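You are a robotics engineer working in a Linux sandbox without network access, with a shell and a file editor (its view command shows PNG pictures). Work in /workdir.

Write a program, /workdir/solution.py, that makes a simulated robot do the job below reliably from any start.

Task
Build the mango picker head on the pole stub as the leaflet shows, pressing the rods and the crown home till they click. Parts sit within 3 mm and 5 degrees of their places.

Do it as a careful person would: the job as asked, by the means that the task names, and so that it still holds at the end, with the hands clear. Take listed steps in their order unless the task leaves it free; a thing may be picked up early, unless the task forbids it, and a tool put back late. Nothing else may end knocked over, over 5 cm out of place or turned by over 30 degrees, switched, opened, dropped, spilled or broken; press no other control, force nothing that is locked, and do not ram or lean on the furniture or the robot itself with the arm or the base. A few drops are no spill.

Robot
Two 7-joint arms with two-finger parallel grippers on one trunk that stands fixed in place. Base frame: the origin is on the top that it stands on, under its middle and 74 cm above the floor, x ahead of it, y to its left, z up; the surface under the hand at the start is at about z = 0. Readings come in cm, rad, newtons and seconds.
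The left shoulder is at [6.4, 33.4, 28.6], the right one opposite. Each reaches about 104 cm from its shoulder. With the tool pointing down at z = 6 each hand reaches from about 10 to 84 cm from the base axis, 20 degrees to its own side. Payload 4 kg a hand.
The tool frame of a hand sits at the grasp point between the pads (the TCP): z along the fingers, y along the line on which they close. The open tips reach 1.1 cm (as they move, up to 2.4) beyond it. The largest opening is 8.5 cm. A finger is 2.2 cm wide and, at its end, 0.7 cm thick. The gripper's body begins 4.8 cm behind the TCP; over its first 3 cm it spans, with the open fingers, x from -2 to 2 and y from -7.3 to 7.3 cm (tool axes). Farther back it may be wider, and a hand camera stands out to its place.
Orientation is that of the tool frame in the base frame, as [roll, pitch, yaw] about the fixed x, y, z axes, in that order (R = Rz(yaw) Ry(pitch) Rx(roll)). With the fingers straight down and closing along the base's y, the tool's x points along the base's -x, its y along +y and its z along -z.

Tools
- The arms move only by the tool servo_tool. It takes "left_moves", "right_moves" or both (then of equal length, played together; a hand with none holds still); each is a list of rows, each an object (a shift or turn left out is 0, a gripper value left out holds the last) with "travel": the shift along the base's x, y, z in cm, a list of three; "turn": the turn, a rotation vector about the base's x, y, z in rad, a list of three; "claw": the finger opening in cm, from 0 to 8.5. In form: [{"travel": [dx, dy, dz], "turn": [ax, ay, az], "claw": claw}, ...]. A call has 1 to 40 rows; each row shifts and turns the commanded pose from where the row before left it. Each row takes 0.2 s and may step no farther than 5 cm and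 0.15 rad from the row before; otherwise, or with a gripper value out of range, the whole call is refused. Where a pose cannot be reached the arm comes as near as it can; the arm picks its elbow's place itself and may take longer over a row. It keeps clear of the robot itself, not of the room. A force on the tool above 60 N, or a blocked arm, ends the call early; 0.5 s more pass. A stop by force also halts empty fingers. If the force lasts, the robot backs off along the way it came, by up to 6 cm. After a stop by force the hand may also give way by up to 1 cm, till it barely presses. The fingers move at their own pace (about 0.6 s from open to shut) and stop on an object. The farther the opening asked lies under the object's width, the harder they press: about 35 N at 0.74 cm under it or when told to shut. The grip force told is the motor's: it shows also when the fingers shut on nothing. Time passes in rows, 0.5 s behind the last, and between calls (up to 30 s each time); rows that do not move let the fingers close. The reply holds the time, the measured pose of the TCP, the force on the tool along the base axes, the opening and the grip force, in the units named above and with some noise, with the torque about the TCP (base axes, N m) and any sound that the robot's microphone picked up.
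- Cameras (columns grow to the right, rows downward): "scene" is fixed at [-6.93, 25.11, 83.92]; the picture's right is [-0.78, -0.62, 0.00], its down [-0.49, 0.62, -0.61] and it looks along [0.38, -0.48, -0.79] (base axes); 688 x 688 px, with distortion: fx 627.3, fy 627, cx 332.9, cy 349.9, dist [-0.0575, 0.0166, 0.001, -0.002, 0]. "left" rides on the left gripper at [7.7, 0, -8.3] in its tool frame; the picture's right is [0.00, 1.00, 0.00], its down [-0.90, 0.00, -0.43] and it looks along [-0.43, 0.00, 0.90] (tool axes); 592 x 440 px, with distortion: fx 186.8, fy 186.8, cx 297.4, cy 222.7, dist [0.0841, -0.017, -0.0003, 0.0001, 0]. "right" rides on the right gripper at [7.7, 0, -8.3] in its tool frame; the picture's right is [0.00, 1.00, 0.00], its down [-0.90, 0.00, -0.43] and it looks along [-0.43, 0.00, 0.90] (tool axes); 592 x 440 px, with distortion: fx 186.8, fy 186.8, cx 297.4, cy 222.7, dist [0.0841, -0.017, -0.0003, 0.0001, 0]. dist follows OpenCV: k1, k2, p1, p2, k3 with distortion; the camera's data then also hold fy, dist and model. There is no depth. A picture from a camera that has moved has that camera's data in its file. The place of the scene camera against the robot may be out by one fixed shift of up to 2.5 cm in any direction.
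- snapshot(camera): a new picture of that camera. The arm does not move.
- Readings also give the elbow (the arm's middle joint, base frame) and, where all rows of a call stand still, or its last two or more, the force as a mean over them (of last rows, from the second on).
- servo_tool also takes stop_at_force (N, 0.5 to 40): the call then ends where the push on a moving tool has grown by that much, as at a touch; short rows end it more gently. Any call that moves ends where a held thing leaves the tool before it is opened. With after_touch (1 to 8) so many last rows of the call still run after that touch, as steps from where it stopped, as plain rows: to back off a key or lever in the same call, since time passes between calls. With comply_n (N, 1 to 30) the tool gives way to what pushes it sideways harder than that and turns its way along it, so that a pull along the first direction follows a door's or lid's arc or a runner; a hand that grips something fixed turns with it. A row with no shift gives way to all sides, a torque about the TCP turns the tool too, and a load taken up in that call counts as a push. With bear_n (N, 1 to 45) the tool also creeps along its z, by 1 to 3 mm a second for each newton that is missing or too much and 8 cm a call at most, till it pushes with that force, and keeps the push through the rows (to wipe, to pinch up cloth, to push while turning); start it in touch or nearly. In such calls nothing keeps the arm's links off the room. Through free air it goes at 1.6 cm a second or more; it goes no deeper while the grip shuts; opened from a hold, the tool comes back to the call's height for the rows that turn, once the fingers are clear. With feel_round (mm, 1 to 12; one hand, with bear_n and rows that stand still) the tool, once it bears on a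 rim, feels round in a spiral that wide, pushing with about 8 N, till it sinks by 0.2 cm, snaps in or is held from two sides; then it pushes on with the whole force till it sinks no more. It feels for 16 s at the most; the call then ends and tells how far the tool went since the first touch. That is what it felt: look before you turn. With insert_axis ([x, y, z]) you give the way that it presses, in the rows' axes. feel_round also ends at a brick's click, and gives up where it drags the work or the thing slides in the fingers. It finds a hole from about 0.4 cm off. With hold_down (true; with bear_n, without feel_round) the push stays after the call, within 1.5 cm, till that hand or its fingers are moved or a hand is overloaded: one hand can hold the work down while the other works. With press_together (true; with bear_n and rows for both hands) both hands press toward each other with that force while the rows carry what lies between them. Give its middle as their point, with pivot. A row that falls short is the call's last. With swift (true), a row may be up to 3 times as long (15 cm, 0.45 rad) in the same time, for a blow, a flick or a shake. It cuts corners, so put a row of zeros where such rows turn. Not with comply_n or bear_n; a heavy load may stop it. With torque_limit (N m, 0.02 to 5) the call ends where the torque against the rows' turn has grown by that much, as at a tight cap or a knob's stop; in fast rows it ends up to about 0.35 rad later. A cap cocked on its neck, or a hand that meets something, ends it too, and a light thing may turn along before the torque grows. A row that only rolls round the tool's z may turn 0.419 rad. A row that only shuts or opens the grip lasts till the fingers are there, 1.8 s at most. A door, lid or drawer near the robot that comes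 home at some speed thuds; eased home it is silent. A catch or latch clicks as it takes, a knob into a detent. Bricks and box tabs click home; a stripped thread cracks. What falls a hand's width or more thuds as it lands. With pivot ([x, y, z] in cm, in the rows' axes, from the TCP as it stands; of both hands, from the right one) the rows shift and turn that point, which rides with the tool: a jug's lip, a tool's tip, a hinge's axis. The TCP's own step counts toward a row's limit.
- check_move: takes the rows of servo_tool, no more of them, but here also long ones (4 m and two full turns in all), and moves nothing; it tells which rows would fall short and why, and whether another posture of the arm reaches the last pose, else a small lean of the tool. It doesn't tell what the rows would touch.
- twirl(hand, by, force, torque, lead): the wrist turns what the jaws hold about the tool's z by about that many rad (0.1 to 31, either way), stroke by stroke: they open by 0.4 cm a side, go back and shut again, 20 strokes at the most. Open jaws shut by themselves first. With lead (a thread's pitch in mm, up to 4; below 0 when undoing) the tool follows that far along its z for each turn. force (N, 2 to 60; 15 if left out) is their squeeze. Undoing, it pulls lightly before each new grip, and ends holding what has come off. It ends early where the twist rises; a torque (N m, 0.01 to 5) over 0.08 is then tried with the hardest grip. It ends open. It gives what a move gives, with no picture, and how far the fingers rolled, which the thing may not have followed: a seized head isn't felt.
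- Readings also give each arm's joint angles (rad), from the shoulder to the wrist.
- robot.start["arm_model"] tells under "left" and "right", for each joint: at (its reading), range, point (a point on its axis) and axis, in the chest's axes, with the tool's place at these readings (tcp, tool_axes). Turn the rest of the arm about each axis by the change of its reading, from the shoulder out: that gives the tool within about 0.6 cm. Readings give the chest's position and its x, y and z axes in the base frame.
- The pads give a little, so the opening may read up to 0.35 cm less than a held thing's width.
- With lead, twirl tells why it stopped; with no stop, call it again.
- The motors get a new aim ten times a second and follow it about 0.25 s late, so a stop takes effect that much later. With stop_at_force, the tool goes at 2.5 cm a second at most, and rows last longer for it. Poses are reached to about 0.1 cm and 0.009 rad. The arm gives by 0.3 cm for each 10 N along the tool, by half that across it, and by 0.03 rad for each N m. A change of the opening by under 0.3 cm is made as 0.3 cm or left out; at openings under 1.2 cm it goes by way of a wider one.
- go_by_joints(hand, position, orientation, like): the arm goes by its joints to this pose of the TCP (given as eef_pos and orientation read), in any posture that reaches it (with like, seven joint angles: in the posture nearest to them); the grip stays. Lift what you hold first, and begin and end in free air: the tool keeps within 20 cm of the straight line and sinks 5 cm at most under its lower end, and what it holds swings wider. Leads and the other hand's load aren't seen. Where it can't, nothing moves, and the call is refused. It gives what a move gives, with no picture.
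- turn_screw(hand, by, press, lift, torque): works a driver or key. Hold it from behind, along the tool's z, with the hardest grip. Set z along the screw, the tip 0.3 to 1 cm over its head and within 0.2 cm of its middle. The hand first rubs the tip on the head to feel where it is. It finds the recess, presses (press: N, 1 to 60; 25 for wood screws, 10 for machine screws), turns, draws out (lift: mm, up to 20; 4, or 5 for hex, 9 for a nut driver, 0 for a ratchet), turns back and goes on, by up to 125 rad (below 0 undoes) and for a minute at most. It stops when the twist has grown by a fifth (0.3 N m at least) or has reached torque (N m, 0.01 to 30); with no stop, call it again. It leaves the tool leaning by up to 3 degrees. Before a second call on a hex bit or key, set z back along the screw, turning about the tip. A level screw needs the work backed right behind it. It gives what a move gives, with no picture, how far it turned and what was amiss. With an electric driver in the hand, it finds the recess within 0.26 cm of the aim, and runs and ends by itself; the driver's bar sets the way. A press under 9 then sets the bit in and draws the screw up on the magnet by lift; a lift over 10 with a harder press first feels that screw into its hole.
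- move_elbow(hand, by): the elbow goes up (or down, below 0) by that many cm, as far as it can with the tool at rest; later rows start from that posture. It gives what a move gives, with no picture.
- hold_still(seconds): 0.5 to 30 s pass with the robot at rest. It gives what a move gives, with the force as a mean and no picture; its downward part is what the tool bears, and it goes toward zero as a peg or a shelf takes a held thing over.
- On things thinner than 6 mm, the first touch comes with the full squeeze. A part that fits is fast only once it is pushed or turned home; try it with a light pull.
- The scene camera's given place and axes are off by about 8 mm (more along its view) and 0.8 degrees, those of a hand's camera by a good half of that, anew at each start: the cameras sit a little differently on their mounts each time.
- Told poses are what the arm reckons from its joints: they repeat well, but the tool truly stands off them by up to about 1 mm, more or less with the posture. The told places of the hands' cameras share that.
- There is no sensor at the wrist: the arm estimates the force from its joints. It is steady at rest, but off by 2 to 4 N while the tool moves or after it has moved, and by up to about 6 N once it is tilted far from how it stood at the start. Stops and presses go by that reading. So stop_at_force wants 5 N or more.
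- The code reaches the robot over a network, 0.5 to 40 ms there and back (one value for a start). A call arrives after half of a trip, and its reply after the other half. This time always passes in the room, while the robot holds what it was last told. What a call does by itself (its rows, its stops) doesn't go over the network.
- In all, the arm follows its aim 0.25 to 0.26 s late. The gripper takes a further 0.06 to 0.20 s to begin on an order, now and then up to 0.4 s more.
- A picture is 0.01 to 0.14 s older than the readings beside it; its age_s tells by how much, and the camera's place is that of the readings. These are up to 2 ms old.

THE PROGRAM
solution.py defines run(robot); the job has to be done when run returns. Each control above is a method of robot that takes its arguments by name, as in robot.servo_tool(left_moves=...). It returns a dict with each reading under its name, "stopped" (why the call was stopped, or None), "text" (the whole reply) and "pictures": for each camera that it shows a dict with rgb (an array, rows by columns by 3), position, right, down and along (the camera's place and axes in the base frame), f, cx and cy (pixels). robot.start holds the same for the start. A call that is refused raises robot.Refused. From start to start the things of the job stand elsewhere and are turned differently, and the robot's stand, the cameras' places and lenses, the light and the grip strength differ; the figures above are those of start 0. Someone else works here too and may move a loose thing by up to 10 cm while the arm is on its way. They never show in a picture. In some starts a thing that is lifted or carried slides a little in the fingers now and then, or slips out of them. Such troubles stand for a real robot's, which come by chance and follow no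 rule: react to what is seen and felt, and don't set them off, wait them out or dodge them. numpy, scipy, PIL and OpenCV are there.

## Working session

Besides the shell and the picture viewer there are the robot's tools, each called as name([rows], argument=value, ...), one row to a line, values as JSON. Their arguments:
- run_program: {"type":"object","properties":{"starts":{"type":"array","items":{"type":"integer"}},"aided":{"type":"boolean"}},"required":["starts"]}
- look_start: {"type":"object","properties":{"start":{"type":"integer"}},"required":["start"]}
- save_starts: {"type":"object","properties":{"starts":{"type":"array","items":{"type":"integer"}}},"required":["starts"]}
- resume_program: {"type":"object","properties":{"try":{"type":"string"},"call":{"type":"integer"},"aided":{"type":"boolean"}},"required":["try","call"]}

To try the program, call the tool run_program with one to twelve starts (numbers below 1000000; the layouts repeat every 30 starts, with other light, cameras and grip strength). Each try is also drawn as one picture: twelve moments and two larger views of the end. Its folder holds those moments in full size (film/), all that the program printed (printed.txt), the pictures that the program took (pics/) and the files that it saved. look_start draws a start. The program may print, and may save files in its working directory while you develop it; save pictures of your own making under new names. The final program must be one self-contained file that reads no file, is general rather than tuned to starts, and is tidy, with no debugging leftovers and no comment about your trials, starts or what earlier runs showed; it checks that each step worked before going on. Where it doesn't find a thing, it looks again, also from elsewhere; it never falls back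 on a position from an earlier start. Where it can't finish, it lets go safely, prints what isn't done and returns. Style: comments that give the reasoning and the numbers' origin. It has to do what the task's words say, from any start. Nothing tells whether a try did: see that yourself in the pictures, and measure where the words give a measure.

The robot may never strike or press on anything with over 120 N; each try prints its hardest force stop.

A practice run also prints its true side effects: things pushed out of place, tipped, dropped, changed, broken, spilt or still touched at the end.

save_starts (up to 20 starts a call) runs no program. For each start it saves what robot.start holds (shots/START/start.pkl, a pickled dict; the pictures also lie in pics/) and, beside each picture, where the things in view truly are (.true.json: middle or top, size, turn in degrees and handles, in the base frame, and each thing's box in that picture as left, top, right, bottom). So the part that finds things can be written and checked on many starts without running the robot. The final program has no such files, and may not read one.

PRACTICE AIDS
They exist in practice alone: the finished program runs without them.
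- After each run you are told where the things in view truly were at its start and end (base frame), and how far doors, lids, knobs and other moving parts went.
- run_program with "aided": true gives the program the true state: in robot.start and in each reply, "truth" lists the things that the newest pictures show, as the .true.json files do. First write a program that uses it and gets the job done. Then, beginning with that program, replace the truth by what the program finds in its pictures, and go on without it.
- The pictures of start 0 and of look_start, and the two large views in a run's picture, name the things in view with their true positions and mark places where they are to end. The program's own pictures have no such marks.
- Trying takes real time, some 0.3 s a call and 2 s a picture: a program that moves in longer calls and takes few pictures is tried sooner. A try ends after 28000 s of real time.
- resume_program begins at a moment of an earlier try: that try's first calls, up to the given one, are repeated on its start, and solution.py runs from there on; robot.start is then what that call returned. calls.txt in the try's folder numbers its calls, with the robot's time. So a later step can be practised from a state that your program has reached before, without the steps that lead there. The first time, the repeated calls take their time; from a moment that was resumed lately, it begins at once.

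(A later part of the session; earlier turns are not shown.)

run_program(starts=[29,0,1,2,3,4,5,6], aided=true)

```text
start 29: the program ran to its end; ended at 1128 s after 304 calls; force stops 0; side effects: none; picture: runs/018_start29/film.png
truly, at the start (base frame, cm): picker hub middle [18.1, 18.1, 3.0], turned 169.0 degrees; fruit cushion middle [43.1, -12.9, 1.6], turned 135.0 degrees; basket rod middle [21.6, -22.4, 6.3], turned -103.0 degrees; basket rod middle [20.5, -27.3, 6.3], turned -103.0 degrees; basket rod middle [19.3, -32.2, 6.3], turned -103.0 degrees; basket rod middle [26.9, -23.6, 6.3], turned -103.0 degrees; basket rod middle [25.8, -28.5, 6.3], turned -103.0 degrees; basket rod middle [24.7, -33.4, 6.3], turned -103.0 degrees; finger crown middle [35.7, 28.1, 3.5], turned 165.0 degrees; leaflet middle [64.0, -16.1, 13.3], turned -95.0 degrees; rod block middle [23.1, -27.9, 1.7], turned -103.0 degrees
truly, at the end (base frame, cm): picker hub middle [25.7, 16.0, 3.0], turned -127.0 degrees; fruit cushion middle [43.1, -12.9, 1.6], turned 135.0 degrees; basket rod middle [21.6, -22.4, 6.3], turned -103.0 degrees; basket rod middle [20.5, -27.3, 6.3], turned -103.0 degrees; basket rod middle [19.3, -32.2, 6.3], turned -103.0 degrees; basket rod middle [26.9, -23.6, 6.3], turned -103.0 degrees; basket rod middle [25.8, -28.5, 6.3], turned -103.0 degrees; basket rod middle [24.7, -33.4, 6.3], turned -103.0 degrees; finger crown middle [35.7, 28.1, 3.5], turned 165.0 degrees
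Mishap with the hub: stopped in row 16 (right hand): the held thing left the tool; the commanded pose is now the measured one
found hub: None 
found hub: None 
found hub: None 
found hub: None 
found hub: None 
Mishap with the hub: the hub is nowhere to be seen
found hub: None 
found hub: None 
found hub: None 
found hub: None 
found hub: None 
Mishap with the hub: the hub is nowhere to be seen
found hub: None 
found hub: None 
found hub: None 
found hub: None 
found hub: None 
Mishap with the hub: the hub is nowhere to be seen
found hub: None 
found hub: None 
found hub: None 
found hub: None 
found hub: None 
Mishap with the hub: the hub is nowhere to be seen
found hub: None 
found hub: None 
found hub: None 
found hub: None 
found hub: None 
Mishap with the hub: the hub is nowhere to be seen
Stopped: the hub could not be fitted in 6 tries. Not fitted: hub, cushion, rod, rod, rod, rod, rod, rod, crown
calls 304 pics 113 cpu 361

start 0: the program ran to its end; ended at 595 s after 308 calls; force stops 0; side effects: none; picture: runs/018_start0/film.png
truly, at the start (base frame, cm): picker hub middle [48.5, -9.4, 3.0], turned 73.0 degrees; fruit cushion middle [15.4, 9.8, 1.6], turned 128.0 degrees; basket rod middle [22.0, -22.6, 6.3], turned -76.0 degrees; basket rod middle [23.3, -27.4, 6.3], turned -76.0 degrees; basket rod middle [24.5, -32.3, 6.3], turned -76.0 degrees; basket rod middle [27.4, -21.2, 6.3], turned -76.0 degrees; basket rod middle [28.6, -26.0, 6.3], turned -76.0 degrees; basket rod middle [29.9, -30.9, 6.3], turned -76.0 degrees; finger crown middle [20.3, -3.8, 3.5], turned 27.0 degrees; leaflet middle [68.0, -7.1, 13.3], turned -90.0 degrees; rod block middle [26.0, -26.7, 1.7], turned -76.0 degrees
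truly, at the end (base frame, cm): picker hub middle [34.0, -5.0, 8.0], turned 90.0 degrees; fruit cushion middle [34.0, -5.1, 10.6], turned 154.0 degrees; basket rod middle [38.1, -2.6, 14.5], turned -120.0 degrees; basket rod middle [34.0, -9.8, 14.5], turned -8.0 degrees; basket rod middle [29.8, -2.6, 14.5], turned -52.0 degrees; basket rod middle [38.1, -7.4, 14.5], turned -45.0 degrees; basket rod middle [29.8, -7.4, 14.5], turned -106.0 degrees; basket rod middle [34.0, -0.2, 14.5], turned -73.0 degrees; finger crown middle [34.0, -5.0, 22.3], turned 30.0 degrees
!! INJECT drop of hub at row 1/2 #36
Mishap with the hub: INJECTED: the held thing left the tool
found hub: ([48.5, -9.6, 3.0], 0)  | err [0.04, -0.14, 0.0] dyaw 0.1 tilt 0 z [0.0, 6.0]
!! INJECT drop of cushion at row 17/18 #80
Mishap with the cushion: INJECTED: the held thing left the tool
found cushion: ([34.1, -4.9, 10.5], 2)  | err [-0.02, 0.06, -0.05] dyaw -0.0 tilt 0 z [9.0, 12.1]
!! INJECT drop of rod at row 17/20 #129
Mishap with the rod: INJECTED: the held thing left the tool
found rod: ([26.0, 2.4, 0.4], 90)  | err [0.04, -0.25, 0.0] dyaw 0.0 tilt 90 z [0.0, 0.9]
!! INJECT drop of rod at row 0/26 #205
Mishap with the rod: INJECTED: the held thing left the tool
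The picker head is built; the six rods and the crown clicked.
calls 308 pics 66 cpu 47

start 1: the program ran to its end; ended at 504 s after 322 calls; force stops 0; side effects: none; picture: runs/018_start1/film.png
truly, at the start (base frame, cm): picker hub middle [21.4, 3.1, 3.0], turned 178.0 degrees; fruit cushion middle [42.8, 0.6, 1.6], turned -102.0 degrees; basket rod middle [27.7, -12.0, 6.3], turned -106.0 degrees; basket rod middle [26.4, -16.8, 6.3], turned -106.0 degrees; basket rod middle [25.0, -21.7, 6.3], turned -106.0 degrees; basket rod middle [33.0, -13.5, 6.3], turned -106.0 degrees; basket rod middle [31.7, -18.3, 6.3], turned -106.0 degrees; basket rod middle [30.3, -23.1, 6.3], turned -106.0 degrees; finger crown middle [31.1, 18.3, 3.5], turned 120.0 degrees; leaflet middle [59.0, 9.3, 13.3], turned -87.0 degrees; rod block middle [29.0, -17.6, 1.7], turned -106.0 degrees
truly, at the end (base frame, cm): picker hub middle [29.0, 0.0, 8.0], turned 150.0 degrees; fruit cushion middle [29.0, -0.1, 10.6], turned -135.0 degrees; basket rod middle [33.1, 2.4, 14.5], turned -15.0 degrees; basket rod middle [29.0, -4.8, 14.5], turned -29.0 degrees; basket rod middle [24.8, 2.4, 14.5], turned -132.0 degrees; basket rod middle [33.1, -2.4, 14.5], turned 117.0 degrees; basket rod middle [24.8, -2.4, 14.5], turned -135.0 degrees; basket rod middle [29.0, 4.8, 14.5], turned -105.0 degrees; finger crown middle [29.0, 0.0, 22.3], turned 150.0 degrees; leaflet middle [59.0, 9.3, 13.3], turned -87.0 degrees
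!! INJECT drop of cushion at row 0/13 #59
Mishap with the cushion: INJECTED: the held thing left the tool
found cushion: ([42.8, 0.4, 1.6], 0)  | err [0.01, -0.15, -0.05] dyaw -0.0 tilt 0 z [0.0, 3.1]
!! INJECT drop of rod at row 0/26 #125
Mishap with the rod: INJECTED: the held thing left the tool
!! INJECT drop of rod at row 0/26 #218
Mishap with the rod: INJECTED: the held thing left the tool
The picker head is built; the six rods and the crown clicked.
calls 322 pics 66 cpu 25

start 2: the program ran to its end; ended at 538 s after 298 calls; force stops 0; side effects: none; picture: runs/018_start2/film.png
truly, at the start (base frame, cm): picker hub middle [15.1, -10.3, 3.0], turned -21.0 degrees; fruit cushion middle [23.3, 3.6, 1.6], turned -50.0 degrees; basket rod middle [30.0, -22.2, 6.3], turned -77.0 degrees; basket rod middle [31.2, -27.1, 6.3], turned -77.0 degrees; basket rod middle [32.3, -32.0, 6.3], turned -77.0 degrees; basket rod middle [35.4, -21.0, 6.3], turned -77.0 degrees; basket rod middle [36.5, -25.9, 6.3], turned -77.0 degrees; basket rod middle [37.7, -30.7, 6.3], turned -77.0 degrees; finger crown middle [31.7, 27.1, 3.5], turned 158.0 degrees; leaflet middle [58.9, -0.7, 13.3], turned -85.0 degrees; rod block middle [33.9, -26.5, 1.7], turned -77.0 degrees
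truly, at the end (base frame, cm): picker hub middle [24.0, -10.0, 8.0], turned -30.0 degrees; fruit cushion middle [24.0, -10.1, 10.6], turned -52.0 degrees; basket rod middle [28.1, -7.6, 14.5], turned -134.0 degrees; basket rod middle [24.0, -14.8, 14.5], turned -16.0 degrees; basket rod middle [19.8, -7.6, 14.5], turned 49.0 degrees; basket rod middle [28.1, -12.4, 14.5], turned -73.0 degrees; basket rod middle [19.8, -12.4, 14.5], turned 45.0 degrees; basket rod middle [24.0, -5.2, 14.5], turned -62.0 degrees; finger crown middle [24.0, -10.0, 22.3], turned 150.0 degrees; rod block middle [33.9, -26.5, 1.7], turned -77.0 degrees; leaflet middle [58.9, -0.7, 13.3], turned -85.0 degrees
!! INJECT drop of hub at row 1/11 #37
Mishap with the hub: INJECTED: the held thing left the tool
found hub: ([15.2, -10.5, 3.0], 0)  | err [0.02, -0.1, 0.0] dyaw -0.2 tilt 0 z [0.0, 6.0]
!! INJECT drop of cushion at row 1/2 #77
Mishap with the cushion: INJECTED: the held thing left the tool
found cushion: ([23.4, 3.5, 1.6], 0)  | err [-0.0, -0.1, -0.05] dyaw 0.0 tilt 0 z [0.0, 3.1]
The picker head is built; the six rods and the crown clicked.
calls 298 pics 62 cpu 39

start 3: the program ran to its end; ended at 600 s after 299 calls; force stops 0; side effects: none; picture: runs/018_start3/film.png
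truly, at the start (base frame, cm): picker hub middle [32.6, 11.2, 3.0], turned 100.0 degrees; fruit cushion middle [44.0, 28.2, 1.6], turned -103.0 degrees; basket rod middle [10.0, -4.2, 6.3], turned -82.0 degrees; basket rod middle [10.7, -9.1, 6.3], turned -82.0 degrees; basket rod middle [11.4, -14.1, 6.3], turned -82.0 degrees; basket rod middle [15.5, -3.5, 6.3], turned -82.0 degrees; basket rod middle [16.2, -8.4, 6.3], turned -82.0 degrees; basket rod middle [16.8, -13.4, 6.3], turned -82.0 degrees; finger crown middle [23.5, 36.2, 3.5], turned 111.0 degrees; leaflet middle [55.0, -5.6, 13.3], turned -96.0 degrees; rod block middle [13.4, -8.8, 1.7], turned -82.0 degrees
truly, at the end (base frame, cm): picker hub middle [24.0, 0.0, 8.0], turned 150.0 degrees; fruit cushion middle [24.0, 0.0, 10.6], turned -72.0 degrees; basket rod middle [24.0, -4.8, 14.5], turned -59.0 degrees; basket rod middle [16.5, -2.6, 3.8], turned -3.0 degrees; basket rod middle [24.0, 4.8, 14.5], turned -89.0 degrees; basket rod middle [19.8, -2.4, 14.5], turned -31.0 degrees; basket rod middle [19.8, 2.4, 14.5], turned -105.0 degrees; basket rod middle [25.4, -11.9, 0.4], turned 1.0 degrees; finger crown middle [23.5, 36.2, 3.5], turned 111.0 degrees; leaflet middle [55.0, -5.6, 13.3], turned -96.0 degrees
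!! INJECT drop of hub at row 2/12 #37
Mishap with the hub: INJECTED: the held thing left the tool
found hub: ([31.8, 9.7, 3.0], 0)  | err [-0.01, -0.1, 0.0] dyaw 0.6 tilt 0 z [0.0, 6.0]
!! INJECT drop of cushion at row 1/2 #77
Mishap with the cushion: INJECTED: the held thing left the tool
found cushion: ([43.7, 28.1, 1.6], 0)  | err [-0.04, -0.13, -0.05] dyaw -0.0 tilt 0 z [0.0, 3.1]
!! INJECT drop of rod at row 1/15 #119
Mishap with the rod: INJECTED: the held thing left the tool
found rod: ([25.3, -12.1, 0.4], 90)  | err [-0.14, -0.16, 0.0] dyaw -0.0 tilt 90 z [-0.1, 0.9]
Mishap with the rod: the rod cannot be reached
found rod: ([25.2, -12.0, 0.4], 90)  | err [-0.16, -0.14, 0.0] dyaw 0.0 tilt 90 z [-0.1, 0.9]
!! INJECT drop of rod at row 6/10 #192
Mishap with the rod: INJECTED: the held thing left the tool
found rod: ([16.1, -2.9, 4.0], 89)  | err [-0.11, -0.37, 0.15] dyaw 0.0 tilt 90 z [3.3, 4.3]
Mishap with the rod: the rod cannot be reached
found rod: ([16.1, -2.8, 4.0], 90)  | err [-0.09, -0.35, 0.16] dyaw 0.0 tilt 90 z [3.3, 4.3]
Mishap with the rod: the rod cannot be reached
found rod: ([25.3, -12.0, 0.4], 90)  | err [-0.15, -0.14, 0.0] dyaw 0.0 tilt 90 z [-0.1, 0.9]
Mishap with the rod: the rod cannot be reached
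found rod: ([16.3, -2.9, 4.0], 90)  | err [-0.17, -0.33, 0.17] dyaw 0.0 tilt 90 z [3.2, 4.4]
Mishap with the rod: the rod cannot be reached
found rod: ([25.2, -12.0, 0.4], 90)  | err [-0.16, -0.15, 0.0] dyaw -0.0 tilt 90 z [-0.1, 0.9]
Mishap with the rod: the rod cannot be reached
found rod: ([16.3, -3.0, 4.0], 91)  | err [-0.18, -0.38, 0.19] dyaw -0.0 tilt 90 z [3.2, 4.4]
Mishap with the rod: the rod cannot be reached
found rod: ([25.3, -12.0, 0.4], 90)  | err [-0.14, -0.11, 0.0] dyaw 0.0 tilt 90 z [-0.1, 0.9]
Mishap with the rod: the rod cannot be reached
Stopped: the rod could not be fitted in 6 tries. Not fitted: rod, rod, crown
calls 299 pics 87 cpu 96

start 4: the program ran to its end; ended at 683 s after 346 calls; force stops 0; side effects: none; picture: runs/018_start4/film.png
truly, at the start (base frame, cm): picker hub middle [23.6, 18.0, 3.0], turned 176.0 degrees; fruit cushion middle [46.8, 10.5, 1.6], turned 0.0 degrees; basket rod middle [26.5, -5.7, 6.3], turned -117.0 degrees; basket rod middle [24.2, -10.1, 6.3], turned -117.0 degrees; basket rod middle [21.9, -14.6, 6.3], turned -117.0 degrees; basket rod middle [31.4, -8.2, 6.3], turned -117.0 degrees; basket rod middle [29.1, -12.6, 6.3], turned -117.0 degrees; basket rod middle [26.8, -17.1, 6.3], turned -117.0 degrees; finger crown middle [46.6, 32.9, 3.5], turned -153.0 degrees; leaflet middle [64.2, 2.6, 13.3], turned -91.0 degrees; rod block middle [26.7, -11.4, 1.7], turned -117.0 degrees
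truly, at the end (base frame, cm): picker hub middle [34.0, 5.0, 8.0], turned 90.0 degrees; fruit cushion middle [34.0, 5.0, 10.6], turned 13.0 degrees; basket rod middle [38.1, 7.4, 14.5], turned -164.0 degrees; basket rod middle [33.9, 0.2, 14.5], turned -32.0 degrees; basket rod middle [29.8, 7.4, 14.5], turned -151.0 degrees; basket rod middle [38.1, 2.6, 14.5], turned -59.0 degrees; basket rod middle [29.8, 2.6, 14.5], turned -137.0 degrees; basket rod middle [34.0, 9.8, 14.5], turned -120.0 degrees; finger crown middle [34.0, 5.0, 22.3], turned 30.0 degrees; leaflet middle [64.2, 2.6, 13.3], turned -91.0 degrees
!! INJECT drop of hub at row 0/13 #40
Mishap with the hub: INJECTED: the held thing left the tool
found hub: ([23.4, 18.1, 3.0], 0)  | err [-0.2, 0.05, -0.0] dyaw 0.5 tilt 0 z [0.0, 6.0]
Mishap with the hub: stopped in row 6 (right hand): the held thing left the tool; the commanded pose is now the measured one
found hub: ([26.8, 10.5, 3.3], 39)  | err [-0.03, -0.03, -0.02] dyaw 5.3 tilt 40 z [-4.1, 10.6]
!! INJECT drop of cushion at row 3/14 #111
Mishap with the cushion: INJECTED: the held thing left the tool
found cushion: ([46.5, 9.8, 1.6], 0)  | err [-0.1, 0.11, -0.05] dyaw 0.0 tilt 0 z [0.0, 3.1]
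Mishap with the crown: the crown is not in the fingers as it was taken
Mishap with the crown: the crown is not in the fingers as it was taken
found crown: ([35.4, 28.1, 3.4], 0)  | err [-0.24, 0.07, -0.05] dyaw 0.2 tilt 0 z [0.0, 6.9]
The picker head is built; the six rods and the crown clicked.
calls 346 pics 77 cpu 75

start 5: the program ran to its end; ended at 500 s after 140 calls; force stops 0; side effects: none; picture: runs/018_start5/film.png
truly, at the start (base frame, cm): picker hub middle [29.6, 5.4, 3.0], turned 175.0 degrees; fruit cushion middle [44.6, 1.7, 1.6], turned 139.0 degrees; basket rod middle [33.6, -17.6, 6.3], turned -96.0 degrees; basket rod middle [33.0, -22.5, 6.3], turned -96.0 degrees; basket rod middle [32.4, -27.5, 6.3], turned -96.0 degrees; basket rod middle [39.0, -18.2, 6.3], turned -96.0 degrees; basket rod middle [38.5, -23.2, 6.3], turned -96.0 degrees; basket rod middle [37.9, -28.1, 6.3], turned -96.0 degrees; finger crown middle [22.0, 24.3, 3.5], turned 40.0 degrees; rod block middle [35.7, -22.8, 1.7], turned -96.0 degrees; leaflet middle [67.9, -4.1, 13.3], turned -79.0 degrees
truly, at the end (base frame, cm): picker hub middle [20.9, -4.6, 3.0], turned 59.0 degrees; fruit cushion middle [44.6, 1.7, 1.6], turned 139.0 degrees; basket rod middle [33.6, -17.6, 6.3], turned -96.0 degrees; basket rod middle [33.0, -22.5, 6.3], turned -96.0 degrees; basket rod middle [32.4, -27.5, 6.3], turned -96.0 degrees; basket rod middle [39.0, -18.2, 6.3], turned -96.0 degrees; basket rod middle [38.5, -23.2, 6.3], turned -96.0 degrees; basket rod middle [37.9, -28.1, 6.3], turned -96.0 degrees; finger crown middle [22.0, 24.3, 3.5], turned 40.0 degrees; rod block middle [35.7, -22.8, 1.7], turned -96.0 degrees
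!! INJECT drop of hub at row 6/10 #38
Mishap with the hub: INJECTED: the held thing left the tool
found hub: None 
found hub: None 
found hub: None 
found hub: None 
found hub: None 
Mishap with the hub: the hub is nowhere to be seen
found hub: None 
found hub: ([20.9, -4.7, 3.3], 176)  | err [0.03, -0.12, 0.27] dyaw 20.8 tilt 180 z [0.0, 6.0]
Mishap with the hub: the hub cannot be reached
found hub: ([21.0, -4.6, 3.3], 177)  | err [0.08, -0.01, 0.29] dyaw 16.0 tilt 180 z [0.0, 6.0]
Mishap with the hub: the hub cannot be reached
found hub: ([21.0, -4.6, 3.3], 177)  | err [0.07, -0.02, 0.27] dyaw -25.5 tilt 180 z [0.0, 6.0]
Mishap with the hub: the hub cannot be reached
found hub: ([21.0, -4.6, 3.3], 177)  | err [0.08, -0.02, 0.25] dyaw -26.8 tilt 180 z [0.0, 6.0]
Mishap with the hub: the hub cannot be reached
Stopped: the hub could not be fitted in 6 tries. Not fitted: hub, cushion, rod, rod, rod, rod, rod, rod, crown
calls 140 pics 53 cpu 180

start 6: the program ran to its end; ended at 593 s after 340 calls; force stops 0; side effects: none; picture: runs/018_start6/film.png
truly, at the start (base frame, cm): picker hub middle [39.3, 14.4, 3.0], turned -64.0 degrees; fruit cushion middle [45.4, -2.8, 1.6], turned 160.0 degrees; basket rod middle [28.5, -11.6, 6.3], turned -79.0 degrees; basket rod middle [29.5, -16.6, 6.3], turned -79.0 degrees; basket rod middle [30.4, -21.5, 6.3], turned -79.0 degrees; basket rod middle [33.9, -10.6, 6.3], turned -79.0 degrees; basket rod middle [34.9, -15.5, 6.3], turned -79.0 degrees; basket rod middle [35.8, -20.4, 6.3], turned -79.0 degrees; finger crown middle [45.0, 34.0, 3.5], turned -87.0 degrees; rod block middle [32.2, -16.0, 1.7], turned -79.0 degrees; leaflet middle [67.1, 7.3, 13.3], turned -81.0 degrees
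truly, at the end (base frame, cm): picker hub middle [34.0, 0.0, 8.0], turned -30.0 degrees; fruit cushion middle [33.9, 0.0, 10.6], turned 166.0 degrees; basket rod middle [38.1, 2.4, 14.5], turned -135.0 degrees; basket rod middle [34.0, -4.8, 14.5], turned -30.0 degrees; basket rod middle [29.8, 2.4, 14.5], turned 102.0 degrees; basket rod middle [38.1, -2.4, 14.5], turned -30.0 degrees; basket rod middle [29.8, -2.4, 14.5], turned 45.0 degrees; basket rod middle [34.0, 4.8, 14.5], turned -75.0 degrees; finger crown middle [34.0, 0.0, 22.3], turned -90.0 degrees; leaflet middle [67.1, 7.3, 13.3], turned -81.0 degrees
!! INJECT drop of hub at row 3/14 #43
Mishap with the hub: INJECTED: the held thing left the tool
found hub: ([36.1, 14.5, 3.0], 0)  | err [0.01, -0.01, 0.0] dyaw 0.4 tilt 0 z [0.0, 6.0]
!! INJECT drop of cushion at row 8/13 #84
Mishap with the cushion: INJECTED: the held thing left the tool
found cushion: ([38.2, -1.2, 11.6], 24)  | err [0.03, -0.05, -0.04] dyaw 0.0 tilt 25 z [8.4, 14.7]
!! INJECT drop of rod at row 12/18 #169
Mishap with the rod: INJECTED: the held thing left the tool
found rod: ([18.6, 5.0, 0.4], 90)  | err [-0.0, -0.13, 0.0] dyaw -0.0 tilt 90 z [-0.1, 0.9]
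The picker head is built; the six rods and the crown clicked.
calls 340 pics 72 cpu 59
```

```bash
cd /workdir; for s in 29 4; do grep -B7 -A3 "STOP stopped.*left the tool" runs/018_start$s/log.txt | sed 's/ el\[[^]]*\]//; s/ q3 [-0-9.]*//; s/mount \[[^]]*\]//' | cut -c1-170; done; grep -A2 "  fallen" runs/018_start29/log.txt | head -4 | cut -c1-250; grep -A28 "> take crown" runs/018_start4/log.txt | tail -22 | grep -v "PIC" | head -30 | sed 's/ el\[[^]]*\]//; s/ q3 [-0-9.]*//' | cut -c1-170;  grep -A8 "> put_back" runs/018_start4/log.txt | grep -v PIC | sed 's/ el\[[^]]*\]//; s/ q3 [-0-9.]*//' | cut -c1-170; grep "fit crown q0.[012]" runs/018_start4/log.txt | cut -c1-200
```

```text
> refresh  hub #36
  fit hub q0.54 [18.08, 18.21, 0.0] yaw 49.3 lean 0.0 moved [0.05, 0.01, 0.0] | err [-0.02, 0.11, 0.0] dyaw 0.3 tilt 0 z [0.0, 6.0]
   #37 t107 r servo 1  p[18.03, 18.18, 10.91] F[-1.3, 1.5, 1.0] w3.45/0.0 q7 -1.59  
   #38 t110 r servo 14 {'stop_at_force': 8} p[18.08, 18.15, 6.9] F[-0.6, 0.8, 2.6] w3.45/0.0 q7 -1.61  
   #39 t111 r servo 1 {'claw': 0.0} p[18.08, 18.18, 7.0] F[-1.0, 1.5, 1.2] w1.76/31.7 q7 -1.61  
   #40 t112 r servo 2  p[18.16, 18.17, 9.08] F[-0.5, 1.1, -0.1] w1.76/31.7 q7 -1.60  
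> set_in  #40
   #41 t116 r servo 16  p[29.08, -5.02, 16.63] F[-0.9, 0.6, 0.6] w0.0/25.4 q7 -1.40  STOP stopped in row 16 (right hand): the held thing left the tool; the commanded pose
  TROUBLE in set_in: stopped in row 16 (right hand): the held thing left the tool; the commanded pose is now the measured one
Mishap with the hub: stopped in row 16 (right hand): the held thing left the tool; the commanded pose is now the measured one
> recover  #41
> refresh  hub #62
  fit hub q0.65 [23.55, 18.06, 0.0] yaw -1.6 lean 0.0 moved [-0.01, 0.0, 0.0] | err [-0.05, -0.04, -0.0] dyaw 0.4 tilt 0 z [0.0, 6.0]
   #63 t190 r servo 1  p[23.53, 18.07, 10.75] F[0.2, -0.1, -0.6] w3.41/0.0 q7 -1.27  
   #64 t194 r servo 14 {'stop_at_force': 8} p[23.53, 18.13, 6.81] F[-1.0, -0.7, 0.3] w3.41/0.1 q7 -1.28  
   #65 t195 r servo 1 {'claw': 0.0} p[23.52, 18.13, 6.8] F[-1.2, -1.0, 0.2] w1.75/43.9 q7 -1.28  
   #66 t196 r servo 2  p[23.57, 18.05, 8.78] F[0.2, -0.3, -1.9] w1.75/43.9 q7 -1.29  
> set_in  #66
   #67 t198 r servo 13  p[27.97, 13.61, 13.02] F[-0.4, -0.9, -0.5] w0.0/35.4 q7 -1.00  STOP stopped in row 6 (right hand): the held thing left the tool; the commanded pos
  TROUBLE in set_in: stopped in row 6 (right hand): the held thing left the tool; the commanded pose is now the measured one
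Mishap with the hub: stopped in row 6 (right hand): the held thing left the tool; the commanded pose is now the measured one
> recover  #67
  fallen hub in 4 15.5s: None
    cands 52 [(0.35, [25.8, 15.8, 1.7], 140), (0.35, [25.8, 15.7, 1.9], 138), (0.33, [25.7, 15.7, 1.8], 135), (0.3, [25.7, 15.6, 2.1], 134), (0.26, [25.9, 16.1, 1.5], 4), (0.26, [25.9, 16.1, 1.5], 4)]
  TRUTH hub [25.7, 16.0, 3.0] yaw -127.0 tilt 180 [0.0, 6.0]
--
> refresh  crown #311
  fit crown q0.73 [35.46, 28.11, 0.0] yaw 30.4 lean 0.0 moved [0.1, 0.04, 0.0] | err [-0.14, 0.11, -0.05] dyaw 0.4 tilt 0 z [0.0, 6.9]
   #312 t625 l servo 1  p[35.56, 23.36, 11.86] F[0.6, -1.4, 0.3] w2.4/0.0 q7 -2.02  
> refresh  crown #313
  fit crown q0.73 [35.45, 28.1, 0.0] yaw 30.4 lean 0.0 moved [-0.02, -0.0, 0.0] | err [-0.15, 0.1, -0.05] dyaw 0.4 tilt 0 z [0.0, 6.9]
   #314 t626 l servo 1  p[35.52, 23.36, 11.86] F[0.1, -0.8, -0.7] w2.4/0.1 q7 -2.02  
   #315 t631 l servo 24 {'stop_at_force': 8} p[35.49, 23.39, 4.61] F[-0.5, -1.4, 1.2] w2.4/0.2 q7 -2.08  
   #316 t632 l servo 1 {'claw': 0.0} p[35.48, 23.39, 4.62] F[0.2, -0.4, 0.9] w0.79/43.9 q7 -2.07  
   #317 t633 l servo 2  p[35.52, 23.36, 6.62] F[-1.0, 0.7, -0.2] w0.79/43.5 q7 -2.06  
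> set_in  #317
   #318 t644 l servo 40  p[37.97, 7.34, 35.08] F[0.1, -0.3, -0.1] w0.79/43.5 q7 1.30  
   #319 t644 l servo 1  p[37.93, 7.28, 33.88] F[0.6, -2.2, -0.9] w0.79/44.1 q7 1.29  
  fit crown q0.65 [33.69, 5.07, 29.37] yaw 149.8 lean 0.7 moved [-0.16, 0.13, 0.13] | err [-0.19, 0.03, 0.12] dyaw -0.2 tilt 1 z [29.2, 36.2]
  fit hub q0.69 [33.82, 5.09, 5.0] yaw 90.1 lean 0.1 moved [-0.08, 0.0, 0.05] | err [-0.18, 0.08, -0.0] dyaw 0.1 tilt 0 z [5.0, 11.0]
   #321 t646 l servo 6  p[38.03, 7.28, 25.89] F[0.0, -1.0, 0.5] w0.79/43.9 q7 1.21  
  fit crown q0.65 [33.81, 5.05, 21.34] yaw 149.7 lean 0.3 moved [-0.0, -0.01, -0.02] | err [-0.09, 0.13, 0.09] dyaw -0.3 tilt 0 z [21.2, 28.2]
  fit hub q0.73 [33.85, 5.09, 5.06] yaw 90.1 lean 0.0 moved [-0.06, 0.0, 0.11] | err [-0.16, 0.09, 0.06] dyaw 0.1 tilt 0 z [5.0, 11.0]
   #323 t647 l servo 1  p[38.11, 7.36, 25.99] F[0.3, -0.8, -0.3] w0.79/43.2 q7 1.21  
   #324 t653 l servo 24 {'stop_at_force': 9} p[38.08, 7.34, 23.59] F[-0.5, -1.7, 1.7] w0.79/43.8 q7 1.19  
> put_back  #293
  fit crown q0.10 [33.85, 5.06, 31.53] yaw 89.4 lean 0.8 moved [-0.02, 0.07, 0.07] | err [3.45, 1.81, 1.08] dyaw -5.6 tilt 24 z [28.0, 39.9]
   #295 t579 l servo 23  p[43.16, 31.16, 15.75] F[0.4, -3.1, 0.5] w0.41/37.8 q7 -0.52  
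   #296 t587 l servo 40 {'stop_at_force': 8} p[43.18, 31.1, 8.79] F[0.3, -1.4, 0.4] w0.41/38.4 q7 -0.49  STOP stopped in row 38 (left hand): the force on the tool changed
> let_go  #296
   #297 t588 l servo 1 {'claw': 1.95} p[43.18, 31.1, 8.79] F[0.2, -1.2, -0.1] w1.99/0.2 q7 -0.49  
   #298 t589 l servo 5  p[43.15, 31.06, 15.89] F[1.2, -3.0, 0.4] w1.99/0.1 q7 -0.51  
> search crown #298
  fit crown q0.11 [33.93, 5.21, 29.43] yaw 31.8 lean 0.7 moved [0.03, 0.19, 0.11] | err [3.25, -1.93, 1.08] dyaw -4.2 tilt 24 z [25.8, 37.7]
  fit crown q0.11 [34.08, 5.1, 29.27] yaw 88.9 lean 1.9 moved [0.13, 0.16, -0.02] | err [3.62, 1.8, 1.02] dyaw -6.1 tilt 24 z [25.8, 37.7]
  fit crown q0.10 [33.85, 5.06, 31.53] yaw 89.4 lean 0.8 moved [-0.02, 0.07, 0.07] | err [3.45, 1.81, 1.08] dyaw -5.6 tilt 24 z [28.0, 39.9]
```

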